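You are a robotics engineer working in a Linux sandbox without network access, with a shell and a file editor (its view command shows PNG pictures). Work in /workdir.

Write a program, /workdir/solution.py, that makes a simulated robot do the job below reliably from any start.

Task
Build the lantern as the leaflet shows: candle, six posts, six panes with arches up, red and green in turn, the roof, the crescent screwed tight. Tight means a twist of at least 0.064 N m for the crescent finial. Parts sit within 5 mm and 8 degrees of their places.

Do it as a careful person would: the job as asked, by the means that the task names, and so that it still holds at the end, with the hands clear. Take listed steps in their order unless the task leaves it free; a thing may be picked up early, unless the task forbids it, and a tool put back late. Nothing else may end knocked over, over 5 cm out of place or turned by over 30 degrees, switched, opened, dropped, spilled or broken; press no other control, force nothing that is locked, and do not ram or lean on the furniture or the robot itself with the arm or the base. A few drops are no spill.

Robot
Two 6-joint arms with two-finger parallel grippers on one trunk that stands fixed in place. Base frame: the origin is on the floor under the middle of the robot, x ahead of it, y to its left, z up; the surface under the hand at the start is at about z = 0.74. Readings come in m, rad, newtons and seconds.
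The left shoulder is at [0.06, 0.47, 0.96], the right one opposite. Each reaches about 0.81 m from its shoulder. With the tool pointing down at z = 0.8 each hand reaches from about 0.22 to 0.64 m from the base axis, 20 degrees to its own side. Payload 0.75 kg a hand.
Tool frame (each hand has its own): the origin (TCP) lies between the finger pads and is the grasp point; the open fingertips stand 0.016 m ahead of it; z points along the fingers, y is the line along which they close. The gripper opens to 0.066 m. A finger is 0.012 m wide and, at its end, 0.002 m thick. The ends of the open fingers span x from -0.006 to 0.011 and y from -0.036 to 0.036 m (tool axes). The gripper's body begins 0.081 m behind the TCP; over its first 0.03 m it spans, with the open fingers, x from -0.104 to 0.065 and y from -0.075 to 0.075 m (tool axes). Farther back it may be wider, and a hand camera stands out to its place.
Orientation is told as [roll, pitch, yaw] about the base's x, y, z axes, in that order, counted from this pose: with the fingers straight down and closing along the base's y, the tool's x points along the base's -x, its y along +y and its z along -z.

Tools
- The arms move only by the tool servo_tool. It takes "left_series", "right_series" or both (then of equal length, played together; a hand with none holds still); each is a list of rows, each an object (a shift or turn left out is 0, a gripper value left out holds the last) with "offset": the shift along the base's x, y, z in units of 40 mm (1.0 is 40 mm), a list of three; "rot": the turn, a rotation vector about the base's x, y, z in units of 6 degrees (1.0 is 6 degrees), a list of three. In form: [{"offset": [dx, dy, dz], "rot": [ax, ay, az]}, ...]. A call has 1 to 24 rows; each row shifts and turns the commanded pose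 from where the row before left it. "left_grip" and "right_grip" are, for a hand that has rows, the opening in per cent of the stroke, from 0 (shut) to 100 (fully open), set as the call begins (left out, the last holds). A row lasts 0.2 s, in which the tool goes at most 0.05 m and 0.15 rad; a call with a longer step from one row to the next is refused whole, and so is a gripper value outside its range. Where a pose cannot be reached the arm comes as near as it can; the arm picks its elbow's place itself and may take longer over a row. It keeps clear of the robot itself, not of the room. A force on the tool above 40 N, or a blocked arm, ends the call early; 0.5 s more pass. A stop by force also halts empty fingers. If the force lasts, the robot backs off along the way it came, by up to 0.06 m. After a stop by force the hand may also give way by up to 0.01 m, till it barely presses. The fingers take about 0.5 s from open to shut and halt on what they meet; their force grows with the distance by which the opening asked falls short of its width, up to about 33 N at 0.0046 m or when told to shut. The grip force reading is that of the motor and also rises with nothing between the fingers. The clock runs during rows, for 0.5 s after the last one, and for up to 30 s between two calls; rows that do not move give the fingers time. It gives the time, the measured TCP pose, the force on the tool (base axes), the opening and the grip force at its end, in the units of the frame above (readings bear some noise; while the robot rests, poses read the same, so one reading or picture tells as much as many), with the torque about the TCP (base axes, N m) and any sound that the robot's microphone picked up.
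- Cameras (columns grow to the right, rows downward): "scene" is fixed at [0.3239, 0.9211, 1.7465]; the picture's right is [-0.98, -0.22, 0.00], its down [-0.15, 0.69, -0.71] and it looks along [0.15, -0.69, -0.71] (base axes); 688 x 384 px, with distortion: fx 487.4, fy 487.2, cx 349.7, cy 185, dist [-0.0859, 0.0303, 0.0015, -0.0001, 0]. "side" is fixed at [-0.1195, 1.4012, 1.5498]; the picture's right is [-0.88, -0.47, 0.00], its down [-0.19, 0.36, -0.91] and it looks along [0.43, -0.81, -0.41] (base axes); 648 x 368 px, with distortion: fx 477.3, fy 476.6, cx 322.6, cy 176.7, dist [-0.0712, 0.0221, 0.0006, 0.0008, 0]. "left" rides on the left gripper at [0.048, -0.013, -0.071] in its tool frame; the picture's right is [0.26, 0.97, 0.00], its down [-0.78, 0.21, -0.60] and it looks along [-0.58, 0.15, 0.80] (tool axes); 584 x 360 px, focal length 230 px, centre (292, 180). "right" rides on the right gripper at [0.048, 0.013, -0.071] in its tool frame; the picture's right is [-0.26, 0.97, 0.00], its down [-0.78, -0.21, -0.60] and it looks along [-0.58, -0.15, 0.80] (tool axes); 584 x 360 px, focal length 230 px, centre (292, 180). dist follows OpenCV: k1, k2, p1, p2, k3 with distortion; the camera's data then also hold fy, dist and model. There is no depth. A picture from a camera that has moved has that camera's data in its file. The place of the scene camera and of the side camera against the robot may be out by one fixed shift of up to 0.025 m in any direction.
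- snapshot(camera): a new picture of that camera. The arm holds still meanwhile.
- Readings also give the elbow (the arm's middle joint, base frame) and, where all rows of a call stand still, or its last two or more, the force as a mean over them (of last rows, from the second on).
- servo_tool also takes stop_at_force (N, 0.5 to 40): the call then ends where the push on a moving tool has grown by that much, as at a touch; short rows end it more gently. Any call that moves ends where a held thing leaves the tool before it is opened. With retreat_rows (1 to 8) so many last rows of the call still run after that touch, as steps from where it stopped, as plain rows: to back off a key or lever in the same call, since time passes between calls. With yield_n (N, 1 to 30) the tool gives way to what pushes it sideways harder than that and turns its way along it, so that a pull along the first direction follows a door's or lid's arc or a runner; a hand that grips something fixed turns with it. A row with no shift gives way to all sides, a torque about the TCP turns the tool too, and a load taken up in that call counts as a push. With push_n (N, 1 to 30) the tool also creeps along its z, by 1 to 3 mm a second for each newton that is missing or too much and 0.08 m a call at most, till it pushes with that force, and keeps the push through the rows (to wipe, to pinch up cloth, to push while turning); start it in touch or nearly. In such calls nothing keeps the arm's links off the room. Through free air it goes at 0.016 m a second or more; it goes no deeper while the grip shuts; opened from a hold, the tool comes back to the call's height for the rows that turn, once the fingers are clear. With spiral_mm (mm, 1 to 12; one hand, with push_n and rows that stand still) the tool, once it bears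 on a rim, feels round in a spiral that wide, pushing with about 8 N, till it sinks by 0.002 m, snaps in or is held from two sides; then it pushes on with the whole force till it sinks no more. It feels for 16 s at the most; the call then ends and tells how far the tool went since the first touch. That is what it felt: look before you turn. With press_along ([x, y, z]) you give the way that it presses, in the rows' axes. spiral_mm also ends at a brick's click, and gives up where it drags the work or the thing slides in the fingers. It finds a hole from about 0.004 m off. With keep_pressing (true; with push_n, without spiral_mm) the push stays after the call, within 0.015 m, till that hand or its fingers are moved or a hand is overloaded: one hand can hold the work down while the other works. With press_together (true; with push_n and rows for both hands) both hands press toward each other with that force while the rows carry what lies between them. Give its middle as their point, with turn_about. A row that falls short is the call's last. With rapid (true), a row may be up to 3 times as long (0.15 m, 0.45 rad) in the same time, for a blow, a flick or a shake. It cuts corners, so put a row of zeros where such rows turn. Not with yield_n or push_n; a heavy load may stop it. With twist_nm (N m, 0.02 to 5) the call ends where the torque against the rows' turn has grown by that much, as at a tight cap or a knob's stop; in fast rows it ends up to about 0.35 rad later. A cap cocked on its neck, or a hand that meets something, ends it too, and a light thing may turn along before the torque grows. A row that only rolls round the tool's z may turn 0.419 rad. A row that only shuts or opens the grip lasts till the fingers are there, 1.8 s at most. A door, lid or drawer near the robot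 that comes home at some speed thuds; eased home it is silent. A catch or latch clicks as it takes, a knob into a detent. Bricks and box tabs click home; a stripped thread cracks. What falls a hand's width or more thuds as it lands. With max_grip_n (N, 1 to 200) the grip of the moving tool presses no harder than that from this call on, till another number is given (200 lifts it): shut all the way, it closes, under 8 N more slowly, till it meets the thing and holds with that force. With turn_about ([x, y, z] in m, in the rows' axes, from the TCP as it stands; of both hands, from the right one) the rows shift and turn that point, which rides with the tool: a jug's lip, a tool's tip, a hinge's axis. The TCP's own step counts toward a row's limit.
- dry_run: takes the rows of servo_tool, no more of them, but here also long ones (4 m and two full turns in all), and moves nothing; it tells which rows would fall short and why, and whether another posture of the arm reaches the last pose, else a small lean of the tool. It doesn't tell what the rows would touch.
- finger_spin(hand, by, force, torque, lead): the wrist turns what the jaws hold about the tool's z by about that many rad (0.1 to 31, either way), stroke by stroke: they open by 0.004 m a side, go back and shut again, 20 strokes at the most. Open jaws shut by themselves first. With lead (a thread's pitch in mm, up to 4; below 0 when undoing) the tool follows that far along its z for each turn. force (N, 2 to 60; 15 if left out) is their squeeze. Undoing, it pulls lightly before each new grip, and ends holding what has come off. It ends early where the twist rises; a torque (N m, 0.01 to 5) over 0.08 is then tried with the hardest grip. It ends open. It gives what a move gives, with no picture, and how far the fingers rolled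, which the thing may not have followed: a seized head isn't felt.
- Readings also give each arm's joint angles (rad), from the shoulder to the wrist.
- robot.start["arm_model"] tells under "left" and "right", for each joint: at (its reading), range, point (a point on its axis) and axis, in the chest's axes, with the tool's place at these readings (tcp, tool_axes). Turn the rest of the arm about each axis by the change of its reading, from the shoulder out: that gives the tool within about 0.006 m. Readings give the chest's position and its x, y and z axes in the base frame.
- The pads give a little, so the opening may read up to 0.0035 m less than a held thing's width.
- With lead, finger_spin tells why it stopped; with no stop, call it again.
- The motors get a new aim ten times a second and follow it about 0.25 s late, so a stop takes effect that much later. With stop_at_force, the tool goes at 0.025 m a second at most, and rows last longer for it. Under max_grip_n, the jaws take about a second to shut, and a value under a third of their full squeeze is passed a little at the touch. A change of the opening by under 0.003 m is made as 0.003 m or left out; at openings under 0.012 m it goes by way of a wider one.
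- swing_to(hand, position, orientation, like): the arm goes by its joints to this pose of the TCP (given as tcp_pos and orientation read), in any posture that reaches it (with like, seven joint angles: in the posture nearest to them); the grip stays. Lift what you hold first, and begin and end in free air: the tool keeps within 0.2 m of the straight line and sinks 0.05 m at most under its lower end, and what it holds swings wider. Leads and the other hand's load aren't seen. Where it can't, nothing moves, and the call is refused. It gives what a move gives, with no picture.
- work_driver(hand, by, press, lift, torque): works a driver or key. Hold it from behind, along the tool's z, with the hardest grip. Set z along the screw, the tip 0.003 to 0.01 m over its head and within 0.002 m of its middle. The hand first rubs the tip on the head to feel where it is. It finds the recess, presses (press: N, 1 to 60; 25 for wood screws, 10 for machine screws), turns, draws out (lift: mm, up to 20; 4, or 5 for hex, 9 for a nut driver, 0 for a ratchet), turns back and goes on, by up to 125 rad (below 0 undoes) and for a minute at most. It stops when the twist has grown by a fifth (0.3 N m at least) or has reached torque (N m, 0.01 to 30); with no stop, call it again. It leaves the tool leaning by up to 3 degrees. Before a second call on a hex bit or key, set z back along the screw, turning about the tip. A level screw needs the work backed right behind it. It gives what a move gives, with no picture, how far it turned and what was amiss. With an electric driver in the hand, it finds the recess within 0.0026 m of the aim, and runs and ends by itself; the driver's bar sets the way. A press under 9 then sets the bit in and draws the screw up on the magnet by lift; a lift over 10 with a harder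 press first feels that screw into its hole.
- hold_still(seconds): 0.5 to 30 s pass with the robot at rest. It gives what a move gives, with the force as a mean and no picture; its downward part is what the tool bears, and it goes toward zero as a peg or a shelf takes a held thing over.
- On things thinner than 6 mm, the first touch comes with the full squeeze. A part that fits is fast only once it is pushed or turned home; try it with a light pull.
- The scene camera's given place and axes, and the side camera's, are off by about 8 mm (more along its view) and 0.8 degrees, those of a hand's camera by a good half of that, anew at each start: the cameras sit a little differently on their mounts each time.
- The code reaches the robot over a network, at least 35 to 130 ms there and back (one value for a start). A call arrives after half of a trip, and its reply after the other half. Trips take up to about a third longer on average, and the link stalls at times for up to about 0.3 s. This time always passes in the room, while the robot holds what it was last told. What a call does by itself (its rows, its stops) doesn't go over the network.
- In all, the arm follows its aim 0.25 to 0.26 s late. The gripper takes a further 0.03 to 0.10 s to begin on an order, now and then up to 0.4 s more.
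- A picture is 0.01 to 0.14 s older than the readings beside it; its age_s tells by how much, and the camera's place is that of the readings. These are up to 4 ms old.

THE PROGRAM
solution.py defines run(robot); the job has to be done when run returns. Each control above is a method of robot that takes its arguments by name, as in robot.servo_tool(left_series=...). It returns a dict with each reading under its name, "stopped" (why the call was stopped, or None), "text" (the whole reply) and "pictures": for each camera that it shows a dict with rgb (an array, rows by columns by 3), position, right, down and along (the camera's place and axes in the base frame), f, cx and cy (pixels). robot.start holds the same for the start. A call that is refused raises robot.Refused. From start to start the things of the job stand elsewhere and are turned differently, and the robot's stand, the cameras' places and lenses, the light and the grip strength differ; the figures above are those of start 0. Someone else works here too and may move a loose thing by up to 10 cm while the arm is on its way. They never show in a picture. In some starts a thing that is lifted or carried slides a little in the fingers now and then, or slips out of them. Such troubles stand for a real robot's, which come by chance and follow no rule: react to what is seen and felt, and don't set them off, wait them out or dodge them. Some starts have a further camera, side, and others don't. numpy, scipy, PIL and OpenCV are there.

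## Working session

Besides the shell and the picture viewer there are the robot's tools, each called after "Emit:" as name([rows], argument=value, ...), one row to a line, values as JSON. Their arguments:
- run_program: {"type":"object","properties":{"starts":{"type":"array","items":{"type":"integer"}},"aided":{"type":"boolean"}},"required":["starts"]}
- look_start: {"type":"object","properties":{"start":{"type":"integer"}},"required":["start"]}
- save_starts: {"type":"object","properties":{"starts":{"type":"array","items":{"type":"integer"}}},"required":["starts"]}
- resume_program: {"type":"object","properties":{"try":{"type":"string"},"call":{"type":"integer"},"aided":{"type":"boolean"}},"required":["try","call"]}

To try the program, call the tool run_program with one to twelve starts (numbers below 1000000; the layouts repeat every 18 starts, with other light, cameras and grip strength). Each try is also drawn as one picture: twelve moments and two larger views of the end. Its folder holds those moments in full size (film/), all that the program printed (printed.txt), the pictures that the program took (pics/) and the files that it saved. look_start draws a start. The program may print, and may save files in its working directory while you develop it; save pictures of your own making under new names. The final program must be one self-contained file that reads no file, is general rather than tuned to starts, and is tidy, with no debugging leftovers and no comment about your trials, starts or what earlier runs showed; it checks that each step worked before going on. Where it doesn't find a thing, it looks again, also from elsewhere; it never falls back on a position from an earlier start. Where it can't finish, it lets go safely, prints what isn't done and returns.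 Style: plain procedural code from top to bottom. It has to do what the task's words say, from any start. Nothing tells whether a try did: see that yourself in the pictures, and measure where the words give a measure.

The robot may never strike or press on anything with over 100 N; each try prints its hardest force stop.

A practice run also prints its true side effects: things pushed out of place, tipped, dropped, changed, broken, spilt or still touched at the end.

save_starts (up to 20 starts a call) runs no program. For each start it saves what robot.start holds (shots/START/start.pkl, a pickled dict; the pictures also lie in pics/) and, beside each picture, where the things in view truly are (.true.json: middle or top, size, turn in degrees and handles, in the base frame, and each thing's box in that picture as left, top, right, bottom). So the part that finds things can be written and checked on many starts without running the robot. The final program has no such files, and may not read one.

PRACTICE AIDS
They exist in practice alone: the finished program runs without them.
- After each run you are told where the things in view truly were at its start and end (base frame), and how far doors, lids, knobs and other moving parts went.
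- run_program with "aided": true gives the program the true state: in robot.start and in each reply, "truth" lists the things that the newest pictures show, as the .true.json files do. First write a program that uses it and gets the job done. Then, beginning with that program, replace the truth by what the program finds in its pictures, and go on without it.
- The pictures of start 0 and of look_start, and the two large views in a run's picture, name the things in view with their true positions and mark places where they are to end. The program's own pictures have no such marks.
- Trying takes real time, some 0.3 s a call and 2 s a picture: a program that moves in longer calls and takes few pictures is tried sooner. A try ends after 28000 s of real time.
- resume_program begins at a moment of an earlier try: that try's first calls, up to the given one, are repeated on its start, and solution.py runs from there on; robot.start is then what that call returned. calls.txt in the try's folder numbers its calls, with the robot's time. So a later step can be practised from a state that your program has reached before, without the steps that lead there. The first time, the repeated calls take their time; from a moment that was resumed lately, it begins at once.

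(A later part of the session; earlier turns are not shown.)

```bash
cd /workdir; cat src/10_geometry.py src/20_shapes.py
```

```text
"""Builds the lantern: candle, six posts, six panes, the roof and the crescent.

The hand cameras fit edge models of the parts to their pictures. One Kalman filter takes these
fits and keeps the poses of all parts together with the errors of the arms' own readings.
Every step is planned from that belief, looked at before it is done and checked afterwards.
Lengths are in metres and angles in radians; a pose is a 4 x 4 matrix.
"""
from contextlib import suppress
from functools import lru_cache
from itertools import islice, product
from types import SimpleNamespace

import cv2
import numpy as np
from scipy.sparse.csgraph import dijkstra
from scipy.spatial.transform import Rotation

# ---------------------------------------------------------------- poses

X, Y, Z = np.eye(3)


def turn(vector):
    return cv2.Rodrigues(np.asarray(vector, float))[0]


def turn_vector(matrix):
    return Rotation.from_matrix(matrix).as_rotvec()


def pose(place=(0, 0, 0), axes=np.eye(3)):
    result = np.eye(4)
    result[:3, 3] = place
    result[:3, :3] = axes
    return result


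def shift(x=0.0, y=0.0, z=0.0):
    return pose((x, y, z))


def spin(axis, angle):
    return pose(axes=turn(axis * angle))


def inverse(frame):
    return pose(-frame[:3, :3].T @ frame[:3, 3], frame[:3, :3].T)


def apply(frame, points):
    return points @ frame[:3, :3].T + frame[:3, 3]


def from_step(step):
    """The pose of a step: three shifts and a rotation vector."""
    return pose(step[:3], turn(step[3:]))


def to_step(frame):
    return np.r_[frame[:3, 3], turn_vector(frame[:3, :3])]


def adjoint(frame):
    """Turns small steps in the frame's own axes into steps in its parent's axes."""
    result = np.zeros((6, 6))
    result[:3, :3] = result[3:, 3:] = frame[:3, :3]
    result[:3, 3:] = np.cross(frame[:3, 3], frame[:3, :3].T).T
    return result


def length(vectors):
    return np.linalg.norm(vectors, axis=-1)


def unit(vectors):
    return vectors / np.maximum(length(vectors), 1e-12)[..., None]


def heading(vector):
    return np.arctan2(vector[1], vector[0])


def wrap(angle, period=2 * np.pi):
    return (angle + period / 2) % period - period / 2


# ---------------------------------------------------------------- arm kinematics

HANDS = ("left", "right")
SIDE = {"left": 1, "right": -1}
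OTHER = {"left": "right", "right": "left"}
SHOULDER = {hand: np.array([0.06, 0.47 * SIDE[hand], 0.96]) for hand in HANDS}
LINKS = np.array([[0, 0, 0], [0, 0, 0], [0.06, 0, 0.3], [0, 0, 0.2], [0, 0, 0.1], [0, 0, 0]])
JOINT_AXES = np.array([Z, Y, Y, Z, Y, Z])
UPPER_ARM, FOREARM, WRIST_TO_TCP = np.hypot(0.06, 0.3), 0.3, 0.1997


def arm_chain(hand, joints):
    """The tool's pose, and a point on each joint's axis with that axis."""
    place, axes, points, directions = SHOULDER[hand], np.eye(3), [], []
    for link, axis, angle in zip(LINKS, JOINT_AXES, joints):
        place = place + axes @ link
        points.append(place)
        directions.append(axes @ axis)
        axes = axes @ turn(axis * angle)
    return pose(place + WRIST_TO_TCP * axes[:, 2], axes), np.array(points), np.array(directions)


def arm_joints(hand, tool):
    """The joint angles for a tool pose, elbow up; out of reach, those of the stretched arm."""
    wrist = tool[:3, 3] - WRIST_TO_TCP * tool[:3, 2] - SHOULDER[hand]
    crank = np.arctan2(0.06, 0.3)
    bend = np.arccos(np.clip((wrist @ wrist - UPPER_ARM ** 2 - FOREARM ** 2) / (2 * UPPER_ARM * FOREARM), -1, 1))
    shoulder = (np.arctan2(length(wrist[:2]), wrist[2]) - crank
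                - np.arctan2(FOREARM * np.sin(bend), UPPER_ARM + FOREARM * np.cos(bend)))
    rest = (turn(Z * heading(wrist)) @ turn(Y * (shoulder + bend + crank))).T @ tool[:3, :3]
    return np.array([heading(wrist), shoulder, bend + crank, heading(rest[:, 2]),
                     np.arccos(np.clip(rest[2, 2], -1, 1)), np.arctan2(rest[2, 1], -rest[2, 0])])


def camera_mount(hand):
    """The hand camera as drawn, in the tool's frame."""
    side = SIDE[hand]
    along = unit(np.array([-0.5769, 0.1528 * side, 0.8024]))
    down = unit(np.cross(along, [0.256 * side, 0.9666, 0]))
    return pose((0.048, -0.0127 * side, -0.071), np.c_[np.cross(down, along), down, along])


# ---------------------------------------------------------------- shapes of the things
# A shape has edge points to match, round walls whose outline depends on the viewpoint,
# and convex solids that hide what lies behind them.

POST_RADIUS, POST_LENGTH = 0.006, 0.115
PANE_WIDTH, PANE_THICKNESS, PANE_HEIGHT = 0.047, 0.003, 0.112
SOCKET_CIRCLE, BASE_FLOOR, WELL_TOP, SLOT_TOP, SOCKET_TOP = 0.068, 0.012, 0.0172, 0.0255, 0.0316
SLOT_CIRCLE = SOCKET_CIRCLE * np.cos(np.pi / 6)
RACK_FLOOR = 0.008
CANDLE_RADIUS, CANDLE_HEIGHT = 0.0187, 0.05
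KNOB_RADIUS, KNOB_TOP, STUD_TOP = 0.0126, 0.078, 0.088
NUT_RADIUS, NUT_HEIGHT = 0.0132, 0.0118

# What a thing's colour adds to the background's, as a direction in red, green and blue.
CONTRAST = {"brass": (0.6, 0.4, -1.0), "white": (0.8, 0.4, -0.2), "wax": (0, 0, 0), "black": (-0.5, -0.5, -0.5),
            "red": (0.5, -0.4, -0.7), "green": (-0.3, 0.3, -0.8)}
DARKER = (-1.0, -1.0, -1.0)


def new_shape(colour):
    return SimpleNamespace(colour=colour, edges=[], rounds=[], solids=[])


def corners(radius, z, count=6, centre=(0, 0)):
    angles = np.arange(count) * 2 * np.pi / count
    return np.c_[centre[0] + radius * np.cos(angles), centre[1] + radius * np.sin(angles), np.full(count, z)]


def rectangle(x0, x1, y0, y1, z):
    return np.array([[x0, y0, z], [x1, y0, z], [x1, y1, z], [x0, y1, z]])


def add_points(shape, points, along, contrast=(0, 0, 0), normal=Z):
    """Adds edge points; contrast is the change of colour toward their left, seen from the normal's side."""
    along = np.broadcast_to(along, points.shape)
    shape.edges.append(np.c_[points, along, np.cross(normal, along), np.broadcast_to(contrast, points.shape)])


def add_edge(shape, start, end, spacing=0.005, **look):
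    count = max(1, round(length(end - start) / spacing))
    add_points(shape, start + np.outer((np.arange(count) + 0.5) / count, end - start), unit(end - start), **look)


def add_outline(shape, outline, spacing=0.005, **look):
    for start, end in zip(outline, np.roll(outline, -1, axis=0)):
        add_edge(shape, start, end, spacing, **look)


def add_circle(shape, radius, z, count=20, centre=(0, 0), **look):
    add_points(shape, corners(radius, z, count, centre), np.cross(Z, corners(1, 0, count)), **look)


def add_solid(shape, lower, upper):
    """Adds the convex solid between two outlines that run anticlockwise as seen from the upper one."""
    up = np.cross(lower[1] - lower[0], lower[2] - lower[1])
    normals = unit(np.vstack([np.cross(np.roll(lower, -1, axis=0) - lower, upper - lower), up, -up]))
    planes = np.c_[normals, -(normals * np.vstack([lower, upper[0], lower[0]])).sum(1)]
    shape.solids.append((planes, np.vstack([lower, upper])))


def add_block(shape, lower, upper, spacing=0.005):
    """Adds a solid with all its edges."""
    add_solid(shape, lower, upper)
    add_outline(shape, lower, spacing)
    add_outline(shape, upper, spacing)
    for start, end in zip(lower, upper):
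        add_edge(shape, start, end, spacing)


def add_round(shape, radius, z0, z1, centre=(0, 0), top_radius=None, spacing=0.004):
    """Adds an upright cylinder or cone."""
    top_radius = top_radius or radius
    count = max(2, round((z1 - z0) / spacing))
    for part in (np.arange(count) + 0.5) / count:
        shape.rounds.append((*centre, z0 + part * (z1 - z0), radius + part * (top_radius - radius),
                             (top_radius - radius) / (z1 - z0)))
    add_solid(shape, corners(radius, z0, 12, centre), corners(top_radius, z1, 12, centre))


def finish(shape):
    """Packs a shape into arrays, with a cloud of surface points and a sphere round it all."""
    shape.edges = np.vstack(shape.edges or [np.zeros((0, 12))])
    shape.rounds = np.array(shape.rounds).reshape(-1, 5)
    most = max(len(planes) for planes, _ in shape.solids)
    shape.planes = np.array([np.resize(planes, (most, 4)) for planes, _ in shape.solids], np.float32)
    cloud = []
    for _, ends in shape.solids:
        lower, upper = np.split(ends, 2)
        for start, end in zip(np.vstack([lower, lower, upper]), np.vstack([upper, np.roll(lower, 1, 0), np.roll(upper, 1, 0)])):
            cloud.append(np.linspace(start, end, 1 + int(np.ceil(length(end - start) / 0.006))))
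    cloud = np.vstack(cloud)
    shape.cloud = cloud[np.unique(np.round(cloud / 0.003), axis=0, return_index=True)[1]]
    shape.vertices = np.vstack([ends for _, ends in shape.solids])
    shape.centre = (cloud.min(0) + cloud.max(0)) / 2
    shape.radius = length(cloud - shape.centre).max()
    return shape


def socket_pose(index):
    return spin(Z, index * np.pi / 3) @ shift(SOCKET_CIRCLE, 0, BASE_FLOOR)


def slot_pose(index):
    """Where a pane stands in the base: its x runs along the slot, its y across."""
    return spin(Z, (index + 0.5) * np.pi / 3) @ shift(SLOT_CIRCLE, 0, BASE_FLOOR) @ spin(Z, np.pi / 2)


def base_shape():
    shape = new_shape("brass")
    levels = [corners(*level) for level in ((0.094, 0), (0.094, 0.0045), (0.089, 0.0075), (0.089, BASE_FLOOR))]
    for level in levels:
        add_outline(shape, level, 0.007)
    for lower, upper in zip(levels, levels[1:]):
        add_solid(shape, lower, upper)
    for index in range(6):
        centre = socket_pose(index)[:2, 3]
        add_round(shape, 0.0096, BASE_FLOOR, 0.031, centre, spacing=0.005)
        add_circle(shape, 0.0096, SOCKET_TOP, 16, centre)
        add_circle(shape, POST_RADIUS, 0.031, 16, centre, contrast=DARKER)
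        for wall in (slot_pose(index), slot_pose(index) @ spin(Z, np.pi)):
            lower, upper = (apply(wall, rectangle(-0.023, 0.023, 0.0016, 0.0046, z)) for z in (0, SLOT_TOP - BASE_FLOOR))
            add_solid(shape, lower, upper)
            add_edge(shape, upper[1], upper[0], 0.007, contrast=DARKER)
            add_edge(shape, upper[2], upper[3], 0.007)
            add_edge(shape, lower[2], lower[3], 0.007)
    add_solid(shape, corners(0.0222, BASE_FLOOR, 12), corners(0.0222, WELL_TOP, 12))
    add_circle(shape, 0.02, WELL_TOP, 28)
    add_circle(shape, 0.0222, WELL_TOP, 28)
    return finish(shape)


def post_shape():
    shape = new_shape("brass")
    add_round(shape, POST_RADIUS, 0, POST_LENGTH)
    add_circle(shape, POST_RADIUS - 0.0003, 0.0003, 16)
    add_circle(shape, POST_RADIUS - 0.0003, POST_LENGTH - 0.0003, 24)
    return finish(shape)


def star(radius, height):
    return corners(1, 0, 16) * np.tile([radius, 0.56 * radius], 8)[:, None] + Y * height


def pane_shape(colour):
    """The pane's x runs along its width; both faces show two stars under an arch, in gold."""
    shape = new_shape(colour)
    x, y = PANE_WIDTH / 2, PANE_THICKNESS / 2
    add_block(shape, rectangle(-x, x, -y, y, 0), rectangle(-x, x, -y, y, PANE_HEIGHT))
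    gold = np.array({"red": (0.0, 1.0, 0.0), "green": (1.0, 0.0, 0.0)}[colour])
    half = np.array([[16.55, 12.1, 0], [16.55, 72, 0], [15.3, 79.9, 0], [10.8, 86.6, 0], [3, 92.1, 0], [0, 98.6, 0]]) / 1000
    arch = np.vstack([half, half[-2::-1] * (-1, 1, 1)])
    frame = np.array([[19.6, 84, 0], [19.6, 108, 0], [-19.6, 108, 0], [-19.6, 84, 0]]) / 1000
    for face in (spin(X, np.pi / 2) @ shift(z=y), spin(Z, np.pi) @ spin(X, np.pi / 2) @ shift(z=y)):
        for outline, contrast in ((star(0.0108, 0.065), gold), (star(0.0061, 0.0336), gold), (arch, -gold)):
            add_outline(shape, apply(face, outline), contrast=contrast, normal=face[:3, 2])
        for start, end in zip(frame, frame[1:]):
            add_edge(shape, apply(face, start), apply(face, end), contrast=-gold, normal=face[:3, 2])
    return finish(shape)


def candle_shape():
    shape = new_shape("wax")
    add_round(shape, CANDLE_RADIUS, 0, CANDLE_HEIGHT)
    add_circle(shape, CANDLE_RADIUS, 0, 32)
    add_circle(shape, CANDLE_RADIUS, CANDLE_HEIGHT, 32)
    add_circle(shape, 0.0146, CANDLE_HEIGHT, 24)
    add_solid(shape, corners(0.003, CANDLE_HEIGHT), corners(0.0015, 0.066))
    return finish(shape)


def roof_shape():
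    shape = new_shape("brass")
    add_block(shape, corners(0.0845, 0), corners(0.0845, 0.0164))
    tiers = [corners(*tier) for tier in ((0.07, 0.0164), (0.064, 0.0323), (0.046, 0.0485), (0.016, 0.0605))]
    for lower, upper in zip(tiers, tiers[1:]):
        add_solid(shape, lower, upper)
        add_outline(shape, lower)
        for start, end in zip(lower, upper):
            add_edge(shape, start, end)
    add_round(shape, KNOB_RADIUS, 0.0605, KNOB_TOP, spacing=0.002)
    add_circle(shape, KNOB_RADIUS, KNOB_TOP, 28)
    add_circle(shape, KNOB_RADIUS, 0.0605, 20)
    add_round(shape, 0.003, KNOB_TOP, STUD_TOP, spacing=0.002)
    add_circle(shape, 0.003, STUD_TOP, 10)
    return finish(shape)


def finial_shape():
    """The nut's hole is at the origin; the crescent lies in the plane y = 0."""
    shape = new_shape("brass")
    add_round(shape, NUT_RADIUS, 0, NUT_HEIGHT, spacing=0.002)
    add_circle(shape, NUT_RADIUS, 0, 32)
    add_circle(shape, 0.003, 0, 12, contrast=DARKER)
    add_circle(shape, NUT_RADIUS, NUT_HEIGHT, 32)
    add_round(shape, 0.0112, NUT_HEIGHT, 0.0195, top_radius=0.0034, spacing=0.002)
    add_round(shape, 0.0034, 0.0195, 0.0217, spacing=0.002)
    centre, hollow = Z * 0.0388, Z * 0.0441
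    angles = np.linspace(-2.5, 2.5, 13)
    outer = centre + 0.0171 * np.c_[np.sin(angles), 0 * angles, -np.cos(angles)]
    inner = hollow + 0.0127 * unit(outer - hollow)
    for index in range(12):
        piece = np.array([outer[index], outer[index + 1], inner[index + 1], inner[index]])
        add_solid(shape, piece + Y * 0.0015, piece - Y * 0.0015)
        for face in (piece + Y * 0.0015, piece - Y * 0.0015):
            add_edge(shape, face[0], face[1], 0.003)
            add_edge(shape, face[2], face[3], 0.003)
    return finish(shape)


POST_PLACES = [shift(x, y, RACK_FLOOR) for x in (-0.03, 0.03) for y in (-0.06, 0, 0.06)]
PANE_PLACES = [shift(x, y, RACK_FLOOR) @ spin(Z, np.pi / 2) for y in (-0.0425, 0.0425) for x in (-0.075, 0, 0.075)]


def post_rack_shape():
    shape = new_shape("white")
    add_block(shape, *(rectangle(-0.05, 0.05, -0.08, 0.08, z) for z in (0, RACK_FLOOR)))
    for place in POST_PLACES:
        add_round(shape, 0.01, RACK_FLOOR, 0.026, place[:2, 3], spacing=0.01)
        add_circle(shape, 0.01, 0.026, 10, place[:2, 3])
    return finish(shape)


def pane_rack_shape():
    shape = new_shape("white")
    add_block(shape, *(rectangle(-0.0947, 0.0947, -0.075, 0.075, z) for z in (0, RACK_FLOOR)))
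    for place in PANE_PLACES:
        lower, upper = (apply(place, rectangle(-0.025, 0.025, -0.004, 0.004, z)) for z in (0, 0.016))
        add_solid(shape, lower, upper)
        add_outline(shape, upper, 0.01)
    return finish(shape)


def add_box(shape, x0, x1, y0, y1, z0, z1):
    add_solid(shape, rectangle(x0, x1, y0, y1, z0), rectangle(x0, x1, y0, y1, z1))


@lru_cache(maxsize=None)
def fingers_shape(opening):
    """Both fingers in the tool's frame."""
    shape = new_shape("black")
    for side in (1, -1):
        root, tip, knuckle, carriage = (
            ((outline + Y * opening / 2) * (1, side, 1))[::side]
            for outline in (rectangle(-0.0248, 0.0215, 0.0058, 0.031, -0.05), rectangle(-0.0015, 0.0088, 0, 0.0002, 0.0159),
                            rectangle(-0.024, 0.03, 0.005, 0.033, -0.047), rectangle(-0.028, 0.038, 0.002, 0.036, -0.082)))
        add_solid(shape, root, tip)
        add_solid(shape, carriage, knuckle)
        add_edge(shape, tip[0], tip[1], 0.001)
        for start, end in zip(root, tip):
            if start[0] > 0 or abs(start[1]) < opening / 2 + 0.01:
                add_edge(shape, 0.6 * start + 0.4 * end, end, 0.002)
    return finish(shape)


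def palm_shape():
    """The gripper behind its fingers: rail, camera, the housing opposite, and wrist."""
    shape = new_shape("black")
    add_box(shape, -0.034, 0.036, -0.076, 0.076, -0.12, -0.081)
    add_box(shape, 0.036, 0.068, -0.026, 0.026, -0.095, -0.066)
    add_box(shape, -0.118, -0.034, -0.028, 0.028, -0.15, -0.081)
    add_box(shape, -0.036, 0.036, -0.036, 0.036, -0.23, -0.12)
    return finish(shape)


def turning_palm_shape():
    """The room that the gripper needs to turn about its fingers."""
    shape = new_shape("black")
    add_solid(shape, corners(0.125, -0.15, 12), corners(0.125, -0.081, 12))
    add_solid(shape, corners(0.075, -0.081, 12), corners(0.075, -0.05, 12))
    add_box(shape, -0.036, 0.036, -0.036, 0.036, -0.23, -0.15)
    return finish(shape)


def limb_shape():
    shape = new_shape("black")
    add_box(shape, -0.035, 0.035, -0.035, 0.035, -0.03, 0.33)
    return finish(shape)


def stand_shape():
    """The beam that carries both arms."""
    shape = new_shape("black")
    add_box(shape, 0.05, 0.215, -0.62, 0.62, 0.78, 0.835)
    return finish(shape)


def leaflet_shape():
    """The room kept free for the leaflet, behind the mat's far edge."""
    shape = new_shape("white")
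    add_solid(shape, rectangle(0.04, 0.2, -0.4, 0.4, 0), rectangle(0.09, 0.2, -0.4, 0.4, 0.25))
    return finish(shape)


def all_shapes():
    return {"base": base_shape(), "post": post_shape(), "red pane": pane_shape("red"), "green pane": pane_shape("green"),
            "candle": candle_shape(), "roof": roof_shape(), "crescent": finial_shape(),
            "post rack": post_rack_shape(), "pane rack": pane_rack_shape(), "palm": palm_shape(),
            "turning palm": turning_palm_shape(), "limb": limb_shape(), "stand": stand_shape(), "leaflet": leaflet_shape()}


SHAPES = all_shapes()
```

```bash
cd /workdir; cat src/30_belief.py src/40_vision.py
```

```text
# ---------------------------------------------------------------- the belief
# Frames form a tree: mat and hands at the root, cameras on the hands, parts on the mat, in a
# hand or on the base. Each has six uncertain numbers; each arm has six joint offsets more.

FRAMES = {}
ARMS = {}
BELIEF = SimpleNamespace()
WOBBLE = np.array([0.0004] * 3 + [0.0025] * 3)  # what joint offsets leave unexplained of a hand's pose


def spread(along, around):
    return np.r_[np.broadcast_to(along, 3), np.broadcast_to(around, 3)]


def new_slot(sigmas):
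    size = len(BELIEF.cov)
    BELIEF.cov = np.pad(BELIEF.cov, (0, 6))
    BELIEF.cov[size:, size:] = np.diag(np.square(sigmas))
    return slice(size, size + 6)


def add_frame(name, parent, local, sigmas, kind=None):
    FRAMES[name] = SimpleNamespace(parent=parent, local=local, slot=new_slot(sigmas), kind=kind, home=(parent, local), sighting=(0, 0))


def reset_belief():
    FRAMES.clear()
    BELIEF.cov = np.zeros((0, 0))
    BELIEF.random = np.random.default_rng(0)
    BELIEF.mat_outline, BELIEF.moves = None, 0
    add_frame("mat", None, shift(0.45, 0, 0.752), spread((0, 0, 0.004), (0.002, 0.002, 0)))
    for hand in HANDS:
        ARMS[hand] = SimpleNamespace(offsets=np.zeros(6), slot=new_slot(np.full(6, 0.035)), joints=None, opening=0.066, palm="palm")
        add_frame(hand + " stand", None, np.eye(4), spread(0.001, 0))
        add_frame(hand, hand + " stand", np.eye(4), WOBBLE)
        add_frame(hand + " camera", hand, camera_mount(hand), spread((0.004, 0.004, 0.008), 0.008))


def locate(name):
    """A frame's pose in the base frame, and how that pose moves with the belief's numbers."""
    if name is None:
        return np.eye(4), np.zeros((6, len(BELIEF.cov)))
    frame = FRAMES[name]
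    world, slopes = locate(frame.parent)
    if name in ARMS:
        tool, points, axes = arm_chain(name, ARMS[name].joints + ARMS[name].offsets)
        slopes[:, ARMS[name].slot] = np.c_[np.cross(points, axes), axes].T
        world = world @ tool
    world = world @ frame.local
    slopes[:, frame.slot] = adjoint(world)
    return world, slopes


def where(name):
    return locate(name)[0]


def relate(name, origin):
    """A frame's pose in another frame, and how it moves, in its own axes, with the belief's numbers."""
    (world, slopes), (origin_world, origin_slopes) = locate(name), locate(origin)
    return inverse(origin_world) @ world, adjoint(inverse(world)) @ (slopes - origin_slopes)


def doubt(name, origin):
    """The covariance of a frame's pose against another frame."""
    slopes = relate(name, origin)[1]
    return slopes @ BELIEF.cov @ slopes.T


def learn(name, origin, weight, pull):
    """Kalman update with a measured step of a frame against another: its weight matrix and weight times step."""
    slopes = relate(name, origin)[1]
    shared = BELIEF.cov @ slopes.T
    gain = shared @ np.linalg.inv(np.eye(6) + weight @ slopes @ shared)
    change = gain @ pull
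    cov = BELIEF.cov - gain @ weight @ shared.T
    BELIEF.cov = (cov + cov.T) / 2 + np.diag(np.square(0.04 * change))  # a large step is not quite linear
    for frame in FRAMES.values():
        frame.local = frame.local @ from_step(change[frame.slot])
    for arm in ARMS.values():
        arm.offsets = arm.offsets + change[arm.slot]


def assume(name, origin, local, sigmas):
    """Takes it as known, to within sigmas, that a frame has this pose in another."""
    weight = np.diag(1 / np.square(sigmas))
    learn(name, origin, weight, weight @ to_step(inverse(relate(name, origin)[0]) @ local))


def loosen(name, sigmas, pivot=np.eye(4)):
    """Allows for a thing having moved by about so much along and round the axes of a pose in its frame."""
    slot, root = FRAMES[name].slot, adjoint(pivot) * sigmas
    BELIEF.cov[slot, slot] += root @ root.T


def slack(name, size):
    """The covariance of a thing having moved by about this size, in the ways that its support allows."""
    frame, shape = FRAMES[name], shape_of(name)
    if frame.parent in HANDS:
        pivot, sigmas = inverse(frame.local), (1, 0.03, 1, 0.3, 15, 0.3)
    elif frame.parent == "mat":
        pivot = inverse(frame.local) @ pose(apply(frame.local, shape.centre))
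        sigmas = (1, 1, 0.05, 0.5, 0.5, 0.6 / shape.radius)
    else:
        pivot, sigmas = np.eye(4), (0.3, 0.3, 0.5, 8, 8, 4)
    root = adjoint(pivot) * sigmas * size
    return root @ root.T


def slacken(name, size):
    slot = FRAMES[name].slot
    BELIEF.cov[slot, slot] += slack(name, size)


def put(name, parent, local, sigmas):
    """Forgets what was known of a frame and gives it a new pose."""
    frame = FRAMES[name]
    frame.parent, frame.local = parent, local
    BELIEF.cov[frame.slot] = BELIEF.cov[:, frame.slot] = 0
    loosen(name, sigmas)


def attach(name, parent):
    """From now on the frame rides with another parent."""
    frame = FRAMES[name]
    frame.local, slopes = relate(name, parent)
    frame.parent = parent
    BELIEF.cov[frame.slot] = slopes @ BELIEF.cov
    BELIEF.cov[:, frame.slot] = BELIEF.cov @ slopes.T


def note_joints(hand, joints):
    """Takes a new reading of an arm; the farther it has moved, the less holds of its last wobble."""
    arm, frame = ARMS[hand], FRAMES[hand]
    if arm.joints is not None:
        kept = np.exp(-np.abs(joints - arm.joints) @ (2.5, 2.5, 1.5, 1, 1, 0.5))
        frame.local = from_step(kept * to_step(frame.local))
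        BELIEF.cov[frame.slot] *= kept
        BELIEF.cov[:, frame.slot] *= kept
        loosen(hand, WOBBLE * np.sqrt(1 - kept ** 2))
    arm.joints = joints


def things():
    """The names of the things whose place is known."""
    return [name for name, frame in FRAMES.items() if frame.kind and any(rides_on(name, root) for root in ("mat", *HANDS))]


def rides_on(name, ancestor):
    parent = FRAMES[name].parent
    return parent is not None and (parent == ancestor or rides_on(parent, ancestor))


def held_by(hand):
    return next((name for name in things() if FRAMES[name].parent == hand), None)


def shape_of(name):
    return fingers_shape(round(ARMS[name].opening, 4)) if name in ARMS else SHAPES[FRAMES[name].kind]


def arm_parts(hand, joints, opening):
    """An arm's shapes with their poses, fingers first, for these readings."""
    tool, points, axes = arm_chain(hand, joints + ARMS[hand].offsets)
    tool = FRAMES[hand + " stand"].local @ tool @ FRAMES[hand].local
    parts = [(fingers_shape(round(opening, 4)), tool), (SHAPES[ARMS[hand].palm], tool)]
    for start, end in ((points[2], points[4]), (points[1], points[2])):
        along = unit(end - start)
        parts.append((SHAPES["limb"], pose(start, np.c_[np.cross(axes[1], along), axes[1], along])))
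    return parts


# ---------------------------------------------------------------- fitting shapes to pictures

PICTURE_NOISE = np.array([0.00015] * 3 + [0.0008] * 3)  # of a camera's pose, anew in each picture
GOOD_FIT = 0.5
NUDGE = 0.004  # how far a thing may have moved unnoticed and still be fitted


def new_shot(hand, picture):
    shot = SimpleNamespace(hand=hand, camera=hand + " camera", joints=ARMS[hand].joints, time=BELIEF.moves, rgb=picture["rgb"],
                           focal=picture["f"], centre=np.array([picture["cx"], picture["cy"]]) - 0.5,
                           size=np.array(picture["rgb"].shape[1::-1]))
    shot.image = cv2.GaussianBlur(np.sqrt(shot.rgb.astype(np.float32) / 255), (0, 0), 0.5)
    return shot


def project(shot, points):
    return shot.focal * points[..., :2] / np.maximum(points[..., 2:], 1e-3) + shot.centre


def in_picture(shot, points, border=4):
    pixels = project(shot, points)
    return (points[..., 2] > 0.02) & ((pixels > border) & (pixels < shot.size - 1 - border)).all(-1)


def hidden(shape, points, eye, margin):
    """Which points lie behind the shape's solids, grown by the margin; all in the shape's frame."""
    result = np.zeros(len(points), bool)
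    rays = unit(points - eye)
    near = length(np.cross(shape.centre - eye, rays)) < shape.radius + 2 * abs(margin)
    if near.any():
        planes = shape.planes.transpose(1, 0, 2)
        at_point = planes[..., :3] @ points[near].T.astype(np.float32) + (planes[..., 3:] - np.float32(margin))
        closing = (planes[..., :3] @ eye + planes[..., 3] - margin).astype(np.float32)[..., None] - at_point
        crossing = -at_point / np.where(closing == 0, np.float32(1e-9), closing)
        enter, leave = np.where(closing < 0, crossing, 0).max(0), np.where(closing >= 0, crossing, 1).min(0)
        result[near] = (np.maximum(enter, 0) < np.minimum(leave, 1)).any(0)
    return result


def edges_from(shape, eye):
    """A shape's edge points together with the outlines of its round walls as seen from the eye."""
    centres, radii, slopes = shape.rounds[:, :3], shape.rounds[:, 3], shape.rounds[:, 4]
    toward = eye - centres
    cosine = (radii + slopes * toward[:, 2]) / np.maximum(length(toward[:, :2]), 1e-6)
    rows = [shape.edges]
    for side in (-1, 1):
        angle = heading(toward.T) + side * np.arccos(np.clip(cosine, -1, 1))
        outward = np.c_[np.cos(angle), np.sin(angle), 0 * angle]
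        outline = np.c_[centres + radii[:, None] * outward, unit(Z + slopes[:, None] * outward), np.zeros((len(angle), 6))]
        rows.append(outline[np.abs(cosine) < 0.95])
    return np.vstack(rows)


def scenery(hand, name):
    """What may hide a thing from a hand's camera, but for that hand: each shape with its pose and a margin."""
    other = OTHER[hand]
    return ([(shape, frame, 0.001) for shape, frame in arm_parts(other, ARMS[other].joints, ARMS[other].opening)]
            + [(shape_of(thing), where(thing), 0.0006) for thing in things() if thing != name])


def obstacles(shot, name):
    """All that may hide a thing in a shot, in the camera's frame."""
    camera = inverse(where(shot.camera))
    fingers = [] if name == shot.hand else [(shape_of(shot.hand), where(shot.hand), 0.0006)]
    return [(shape, camera @ frame, margin) for shape, frame, margin in fingers + scenery(shot.hand, name)]


def unhidden(points, blockers):
    """Which points, given in the camera's frame, no blocker hides."""
    free = np.ones(len(points), bool)
    for shape, frame, margin in blockers:
        back = inverse(frame)
        free[free] = ~hidden(shape, apply(back, points[free]), back[:3, 3], margin)
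    return free


def visible_edges(shot, shape, seen, blockers):
    """The edge points in view with the shape at a pose in the camera's frame, and how each should look."""
    back = inverse(seen)
    eye = back[:3, 3]
    rows = edges_from(shape, eye)
    rays = unit(rows[:, :3] - eye)
    grazing = rows[:, 9:].any(1) & (np.abs((np.cross(rows[:, 3:6], rows[:, 6:9]) * rays).sum(1)) < 0.3)
    rows = rows[in_picture(shot, apply(seen, rows[:, :3])) & (length(np.cross(rows[:, 3:6], rays)) > 0.25) & ~grazing]
    rows = rows[~hidden(shape, rows[:, :3], eye, -0.00025)]
    rows = rows[unhidden(apply(seen, rows[:, :3]), blockers)]
    points, near = rows[:, :3], apply(seen, rows[:, :3])
    pixels = project(shot, near)
    normals = unit(project(shot, apply(seen, points + 1e-4 * rows[:, 3:6])) - pixels)[:, ::-1] * (-1, 1)
    aside = np.c_[normals, 0 * normals[:, 0]] * near[:, 2:] * 1.2 / shot.focal
    ahead, behind = (hidden(shape, apply(back, 3 * (near + side * aside)), eye, 0) for side in (1, -1))
    inward = ahead.astype(int) - behind
    marked = rows[:, 9:].any(1)
    leftward = np.sign(((project(shot, apply(seen, points + 1e-4 * rows[:, 6:9])) - pixels) * normals).sum(1))
    contrast = np.where(marked[:, None], leftward[:, None] * rows[:, 9:], np.outer(inward, CONTRAST[shape.colour]))
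    push = np.c_[normals, -(normals * near[:, :2]).sum(1) / near[:, 2]] * shot.focal / near[:, 2:] @ seen[:3, :3]
    return SimpleNamespace(points=points, pixels=pixels, normals=normals, inward=inward, marked=marked, contrast=contrast,
                           slopes=np.c_[push, np.cross(points, push)])


def sample(image, pixels):
    flat = pixels.reshape(len(pixels), -1, 2).astype(np.float32)
    values = cv2.remap(image, flat[..., 0], flat[..., 1], cv2.INTER_CUBIC, borderMode=cv2.BORDER_REPLICATE)
    return values.reshape(pixels.shape[:-1] + image.shape[2:])


def edge_peaks(shot, edges, reach):
    """For each edge point, the best colour steps within reach pixels across it: their offsets and worth."""
    offsets = np.arange(-reach - 1, reach + 1.01, 0.5)
    across, along = edges.normals[:, None, None], edges.normals[:, None, None, ::-1] * (-1, 1)
    colours = sample(shot.image, edges.pixels[:, None, None] + offsets[:, None, None] * across
                     + np.array([[-1], [0], [1]]) * along).mean(2)
    steps = colours[:, 2:] - colours[:, :-2]
    agreement = (steps[:, 1:-1] @ edges.contrast[:, :, None])[..., 0]
    worth = np.where(edges.contrast.any(1)[:, None], np.clip(0.25 + 25 * agreement, 0.1, 1.5), 0.5)
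    worth = np.where(edges.marked[:, None], np.where(agreement > 0, 1.0, 0.02), worth)
    before, here, after = (length(steps)[:, part] for part in (slice(-2), slice(1, -1), slice(2, None)))
    worth = np.where((here >= before) & (here > after) & (here > 0.02), worth * np.minimum(here / 0.15, 1), 0)
    places = offsets[2:-2] + 0.25 * np.clip((before - after) / np.minimum(before - 2 * here + after, -1e-9), -1, 1)
    best = np.argsort(-worth, axis=1)[:, :8]
    return np.take_along_axis(places, best, 1), np.take_along_axis(worth, best, 1)


def search_step(slopes, places, worth, cov, reach):
    """An annealed random search for the step, of this covariance, that lays the edge points on peaks."""
    root = np.linalg.cholesky(cov + 1e-14 * np.eye(6))
    _, strengths, directions = np.linalg.svd(slopes @ root / np.sqrt(len(slopes)), full_matrices=False)
    effect = (slopes @ root @ directions.T).astype(np.float32)
    grid = np.arange(-reach, reach + 0.01, 0.25, dtype=np.float32)
    rows = np.arange(len(slopes)) * len(grid)
    tries, width = np.zeros((1, len(strengths))), 1.0
    for blur in (4, 3, 2.2, 1.6, 1.2, 0.9, 0.7):
        if blur > reach / 2:
            continue
        near = np.exp(-0.5 * np.square((grid - places[:, :, None].astype(np.float32)) / blur))
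        reward = np.log1p(6 * (worth[:, :, None].astype(np.float32) * near).max(1))
        reward[:, [0, -1]] = 0
        for _ in range(2):
            jumps = BELIEF.random.normal(size=(400, len(strengths))) * width * BELIEF.random.uniform(0.2, 1, (400, 1))
            tries = np.vstack([tries, tries[BELIEF.random.integers(len(tries), size=400)] + jumps])
            cells = np.clip(((tries.astype(np.float32) @ effect.T + reach) * 4 + 0.5).astype(np.int32), 0, len(grid) - 1)
            scores = reward.ravel()[rows + cells].sum(1) - 1.5 * np.square(tries).sum(1)
            tries = tries[np.argsort(-scores)[:30]]
            width = np.minimum(0.7, 0.8 * blur / np.maximum(strengths, 1e-9))
    return root @ directions.T @ tries[0]


def fit_shape(shot, shape, expected, cov, blockers):
    """Fits a shape near its expected pose in the camera's frame; None if too little of it is in view."""
    prior = np.linalg.inv(cov + 1e-12 * np.eye(6))
    seen, reach = expected, None
    while reach != 3:
        edges = visible_edges(shot, shape, seen, blockers)
        slopes = edges.slopes
        if len(slopes) < 12:
            return None
        scatter = np.sqrt(np.mean(((slopes @ cov) * slopes).sum(1)))
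        reach = int(np.clip(2 + 3 * scatter, 5, 24)) if reach is None else 6 if reach > 9 else 3
        places, worth = edge_peaks(shot, edges, reach)
        so_far, step = to_step(inverse(expected) @ seen), np.zeros(6)
        if reach > 3:
            window = np.linalg.inv(prior + slopes.T @ slopes / len(slopes) / (reach / 2) ** 2)
            step = search_step(slopes, places, worth, window, reach)
        for blur in (1, 1, 0.8, 0.7, 0.7, 0.7):
            likely = worth * np.exp(-0.5 * np.square((places - (slopes @ step)[:, None]) / blur))
            gaps = places[np.arange(len(places)), likely.argmax(1)]
            trust = likely.max(1) / (likely.max(1) + 0.1)
            weight = slopes.T @ (trust[:, None] * slopes)
            step = np.linalg.solve(weight + prior, slopes.T @ (trust * gaps) - prior @ so_far)
        seen = seen @ from_step(step)
    return SimpleNamespace(seen=seen, edges=edges, trust=trust, gaps=gaps - slopes @ step, quality=trust.mean(), weight=weight,
                           pull=slopes.T @ (trust * (gaps + slopes @ so_far)), step=so_far + step,
                           surprise=np.sqrt((so_far + step) @ prior @ (so_far + step)))


def fit_floor(name):
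    """The covariance that no fit gets below: a shape is only so true, and a held thing gives in the pads."""
    frame = FRAMES[name]
    give = adjoint(inverse(frame.local)) * (0, 0.0002, 0, 0.006, 0, 0.006) * (frame.parent in HANDS)
    return np.diag(np.square(spread(0.0001, 0.001))) + give @ give.T


def fit_thing(shot, name, moved=0.0):
    """Fits a thing where the belief expects it, allowing for it having moved by about so much."""
    cov = doubt(name, shot.camera) + fit_floor(name) + (slack(name, moved) if moved else 0)
    return fit_shape(shot, shape_of(name), relate(name, shot.camera)[0], cov, obstacles(shot, name))


def accept(shot, name, fit):
    floor = np.linalg.inv(np.eye(6) + fit.weight @ fit_floor(name))
    learn(name, shot.camera, floor @ fit.weight, floor @ fit.pull)


def merit(fit):
    """A fit's quality, less something for resting on few points or lying far from what was expected."""
    return 0.0 if fit is None else fit.quality - 2 / len(fit.trust) - 0.02 * max(0, fit.surprise - 3) ** 2


def see(shot, name):
    """Corrects the belief by a shot, if the thing shows in it at or near its expected place.

    A poorer view than one taken at the same time cannot claim that the thing has moved.
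    """
    fit, nudged = fit_thing(shot, name), fit_thing(shot, name, NUDGE)
    time, points = FRAMES[name].sighting
    if nudged and (shot.time, len(nudged.trust)) > (time, 0.8 * points) and merit(nudged) - 0.04 - 4 / len(nudged.trust) > merit(fit):
        fit = nudged
    log_fit(shot, name, fit, fit is nudged)
    if merit(fit) < GOOD_FIT:
        return False
    if fit is nudged:
        slacken(name, NUDGE)
    accept(shot, name, fit)
    FRAMES[name].sighting = max((time, points), (shot.time, len(fit.trust)))
    return True
```

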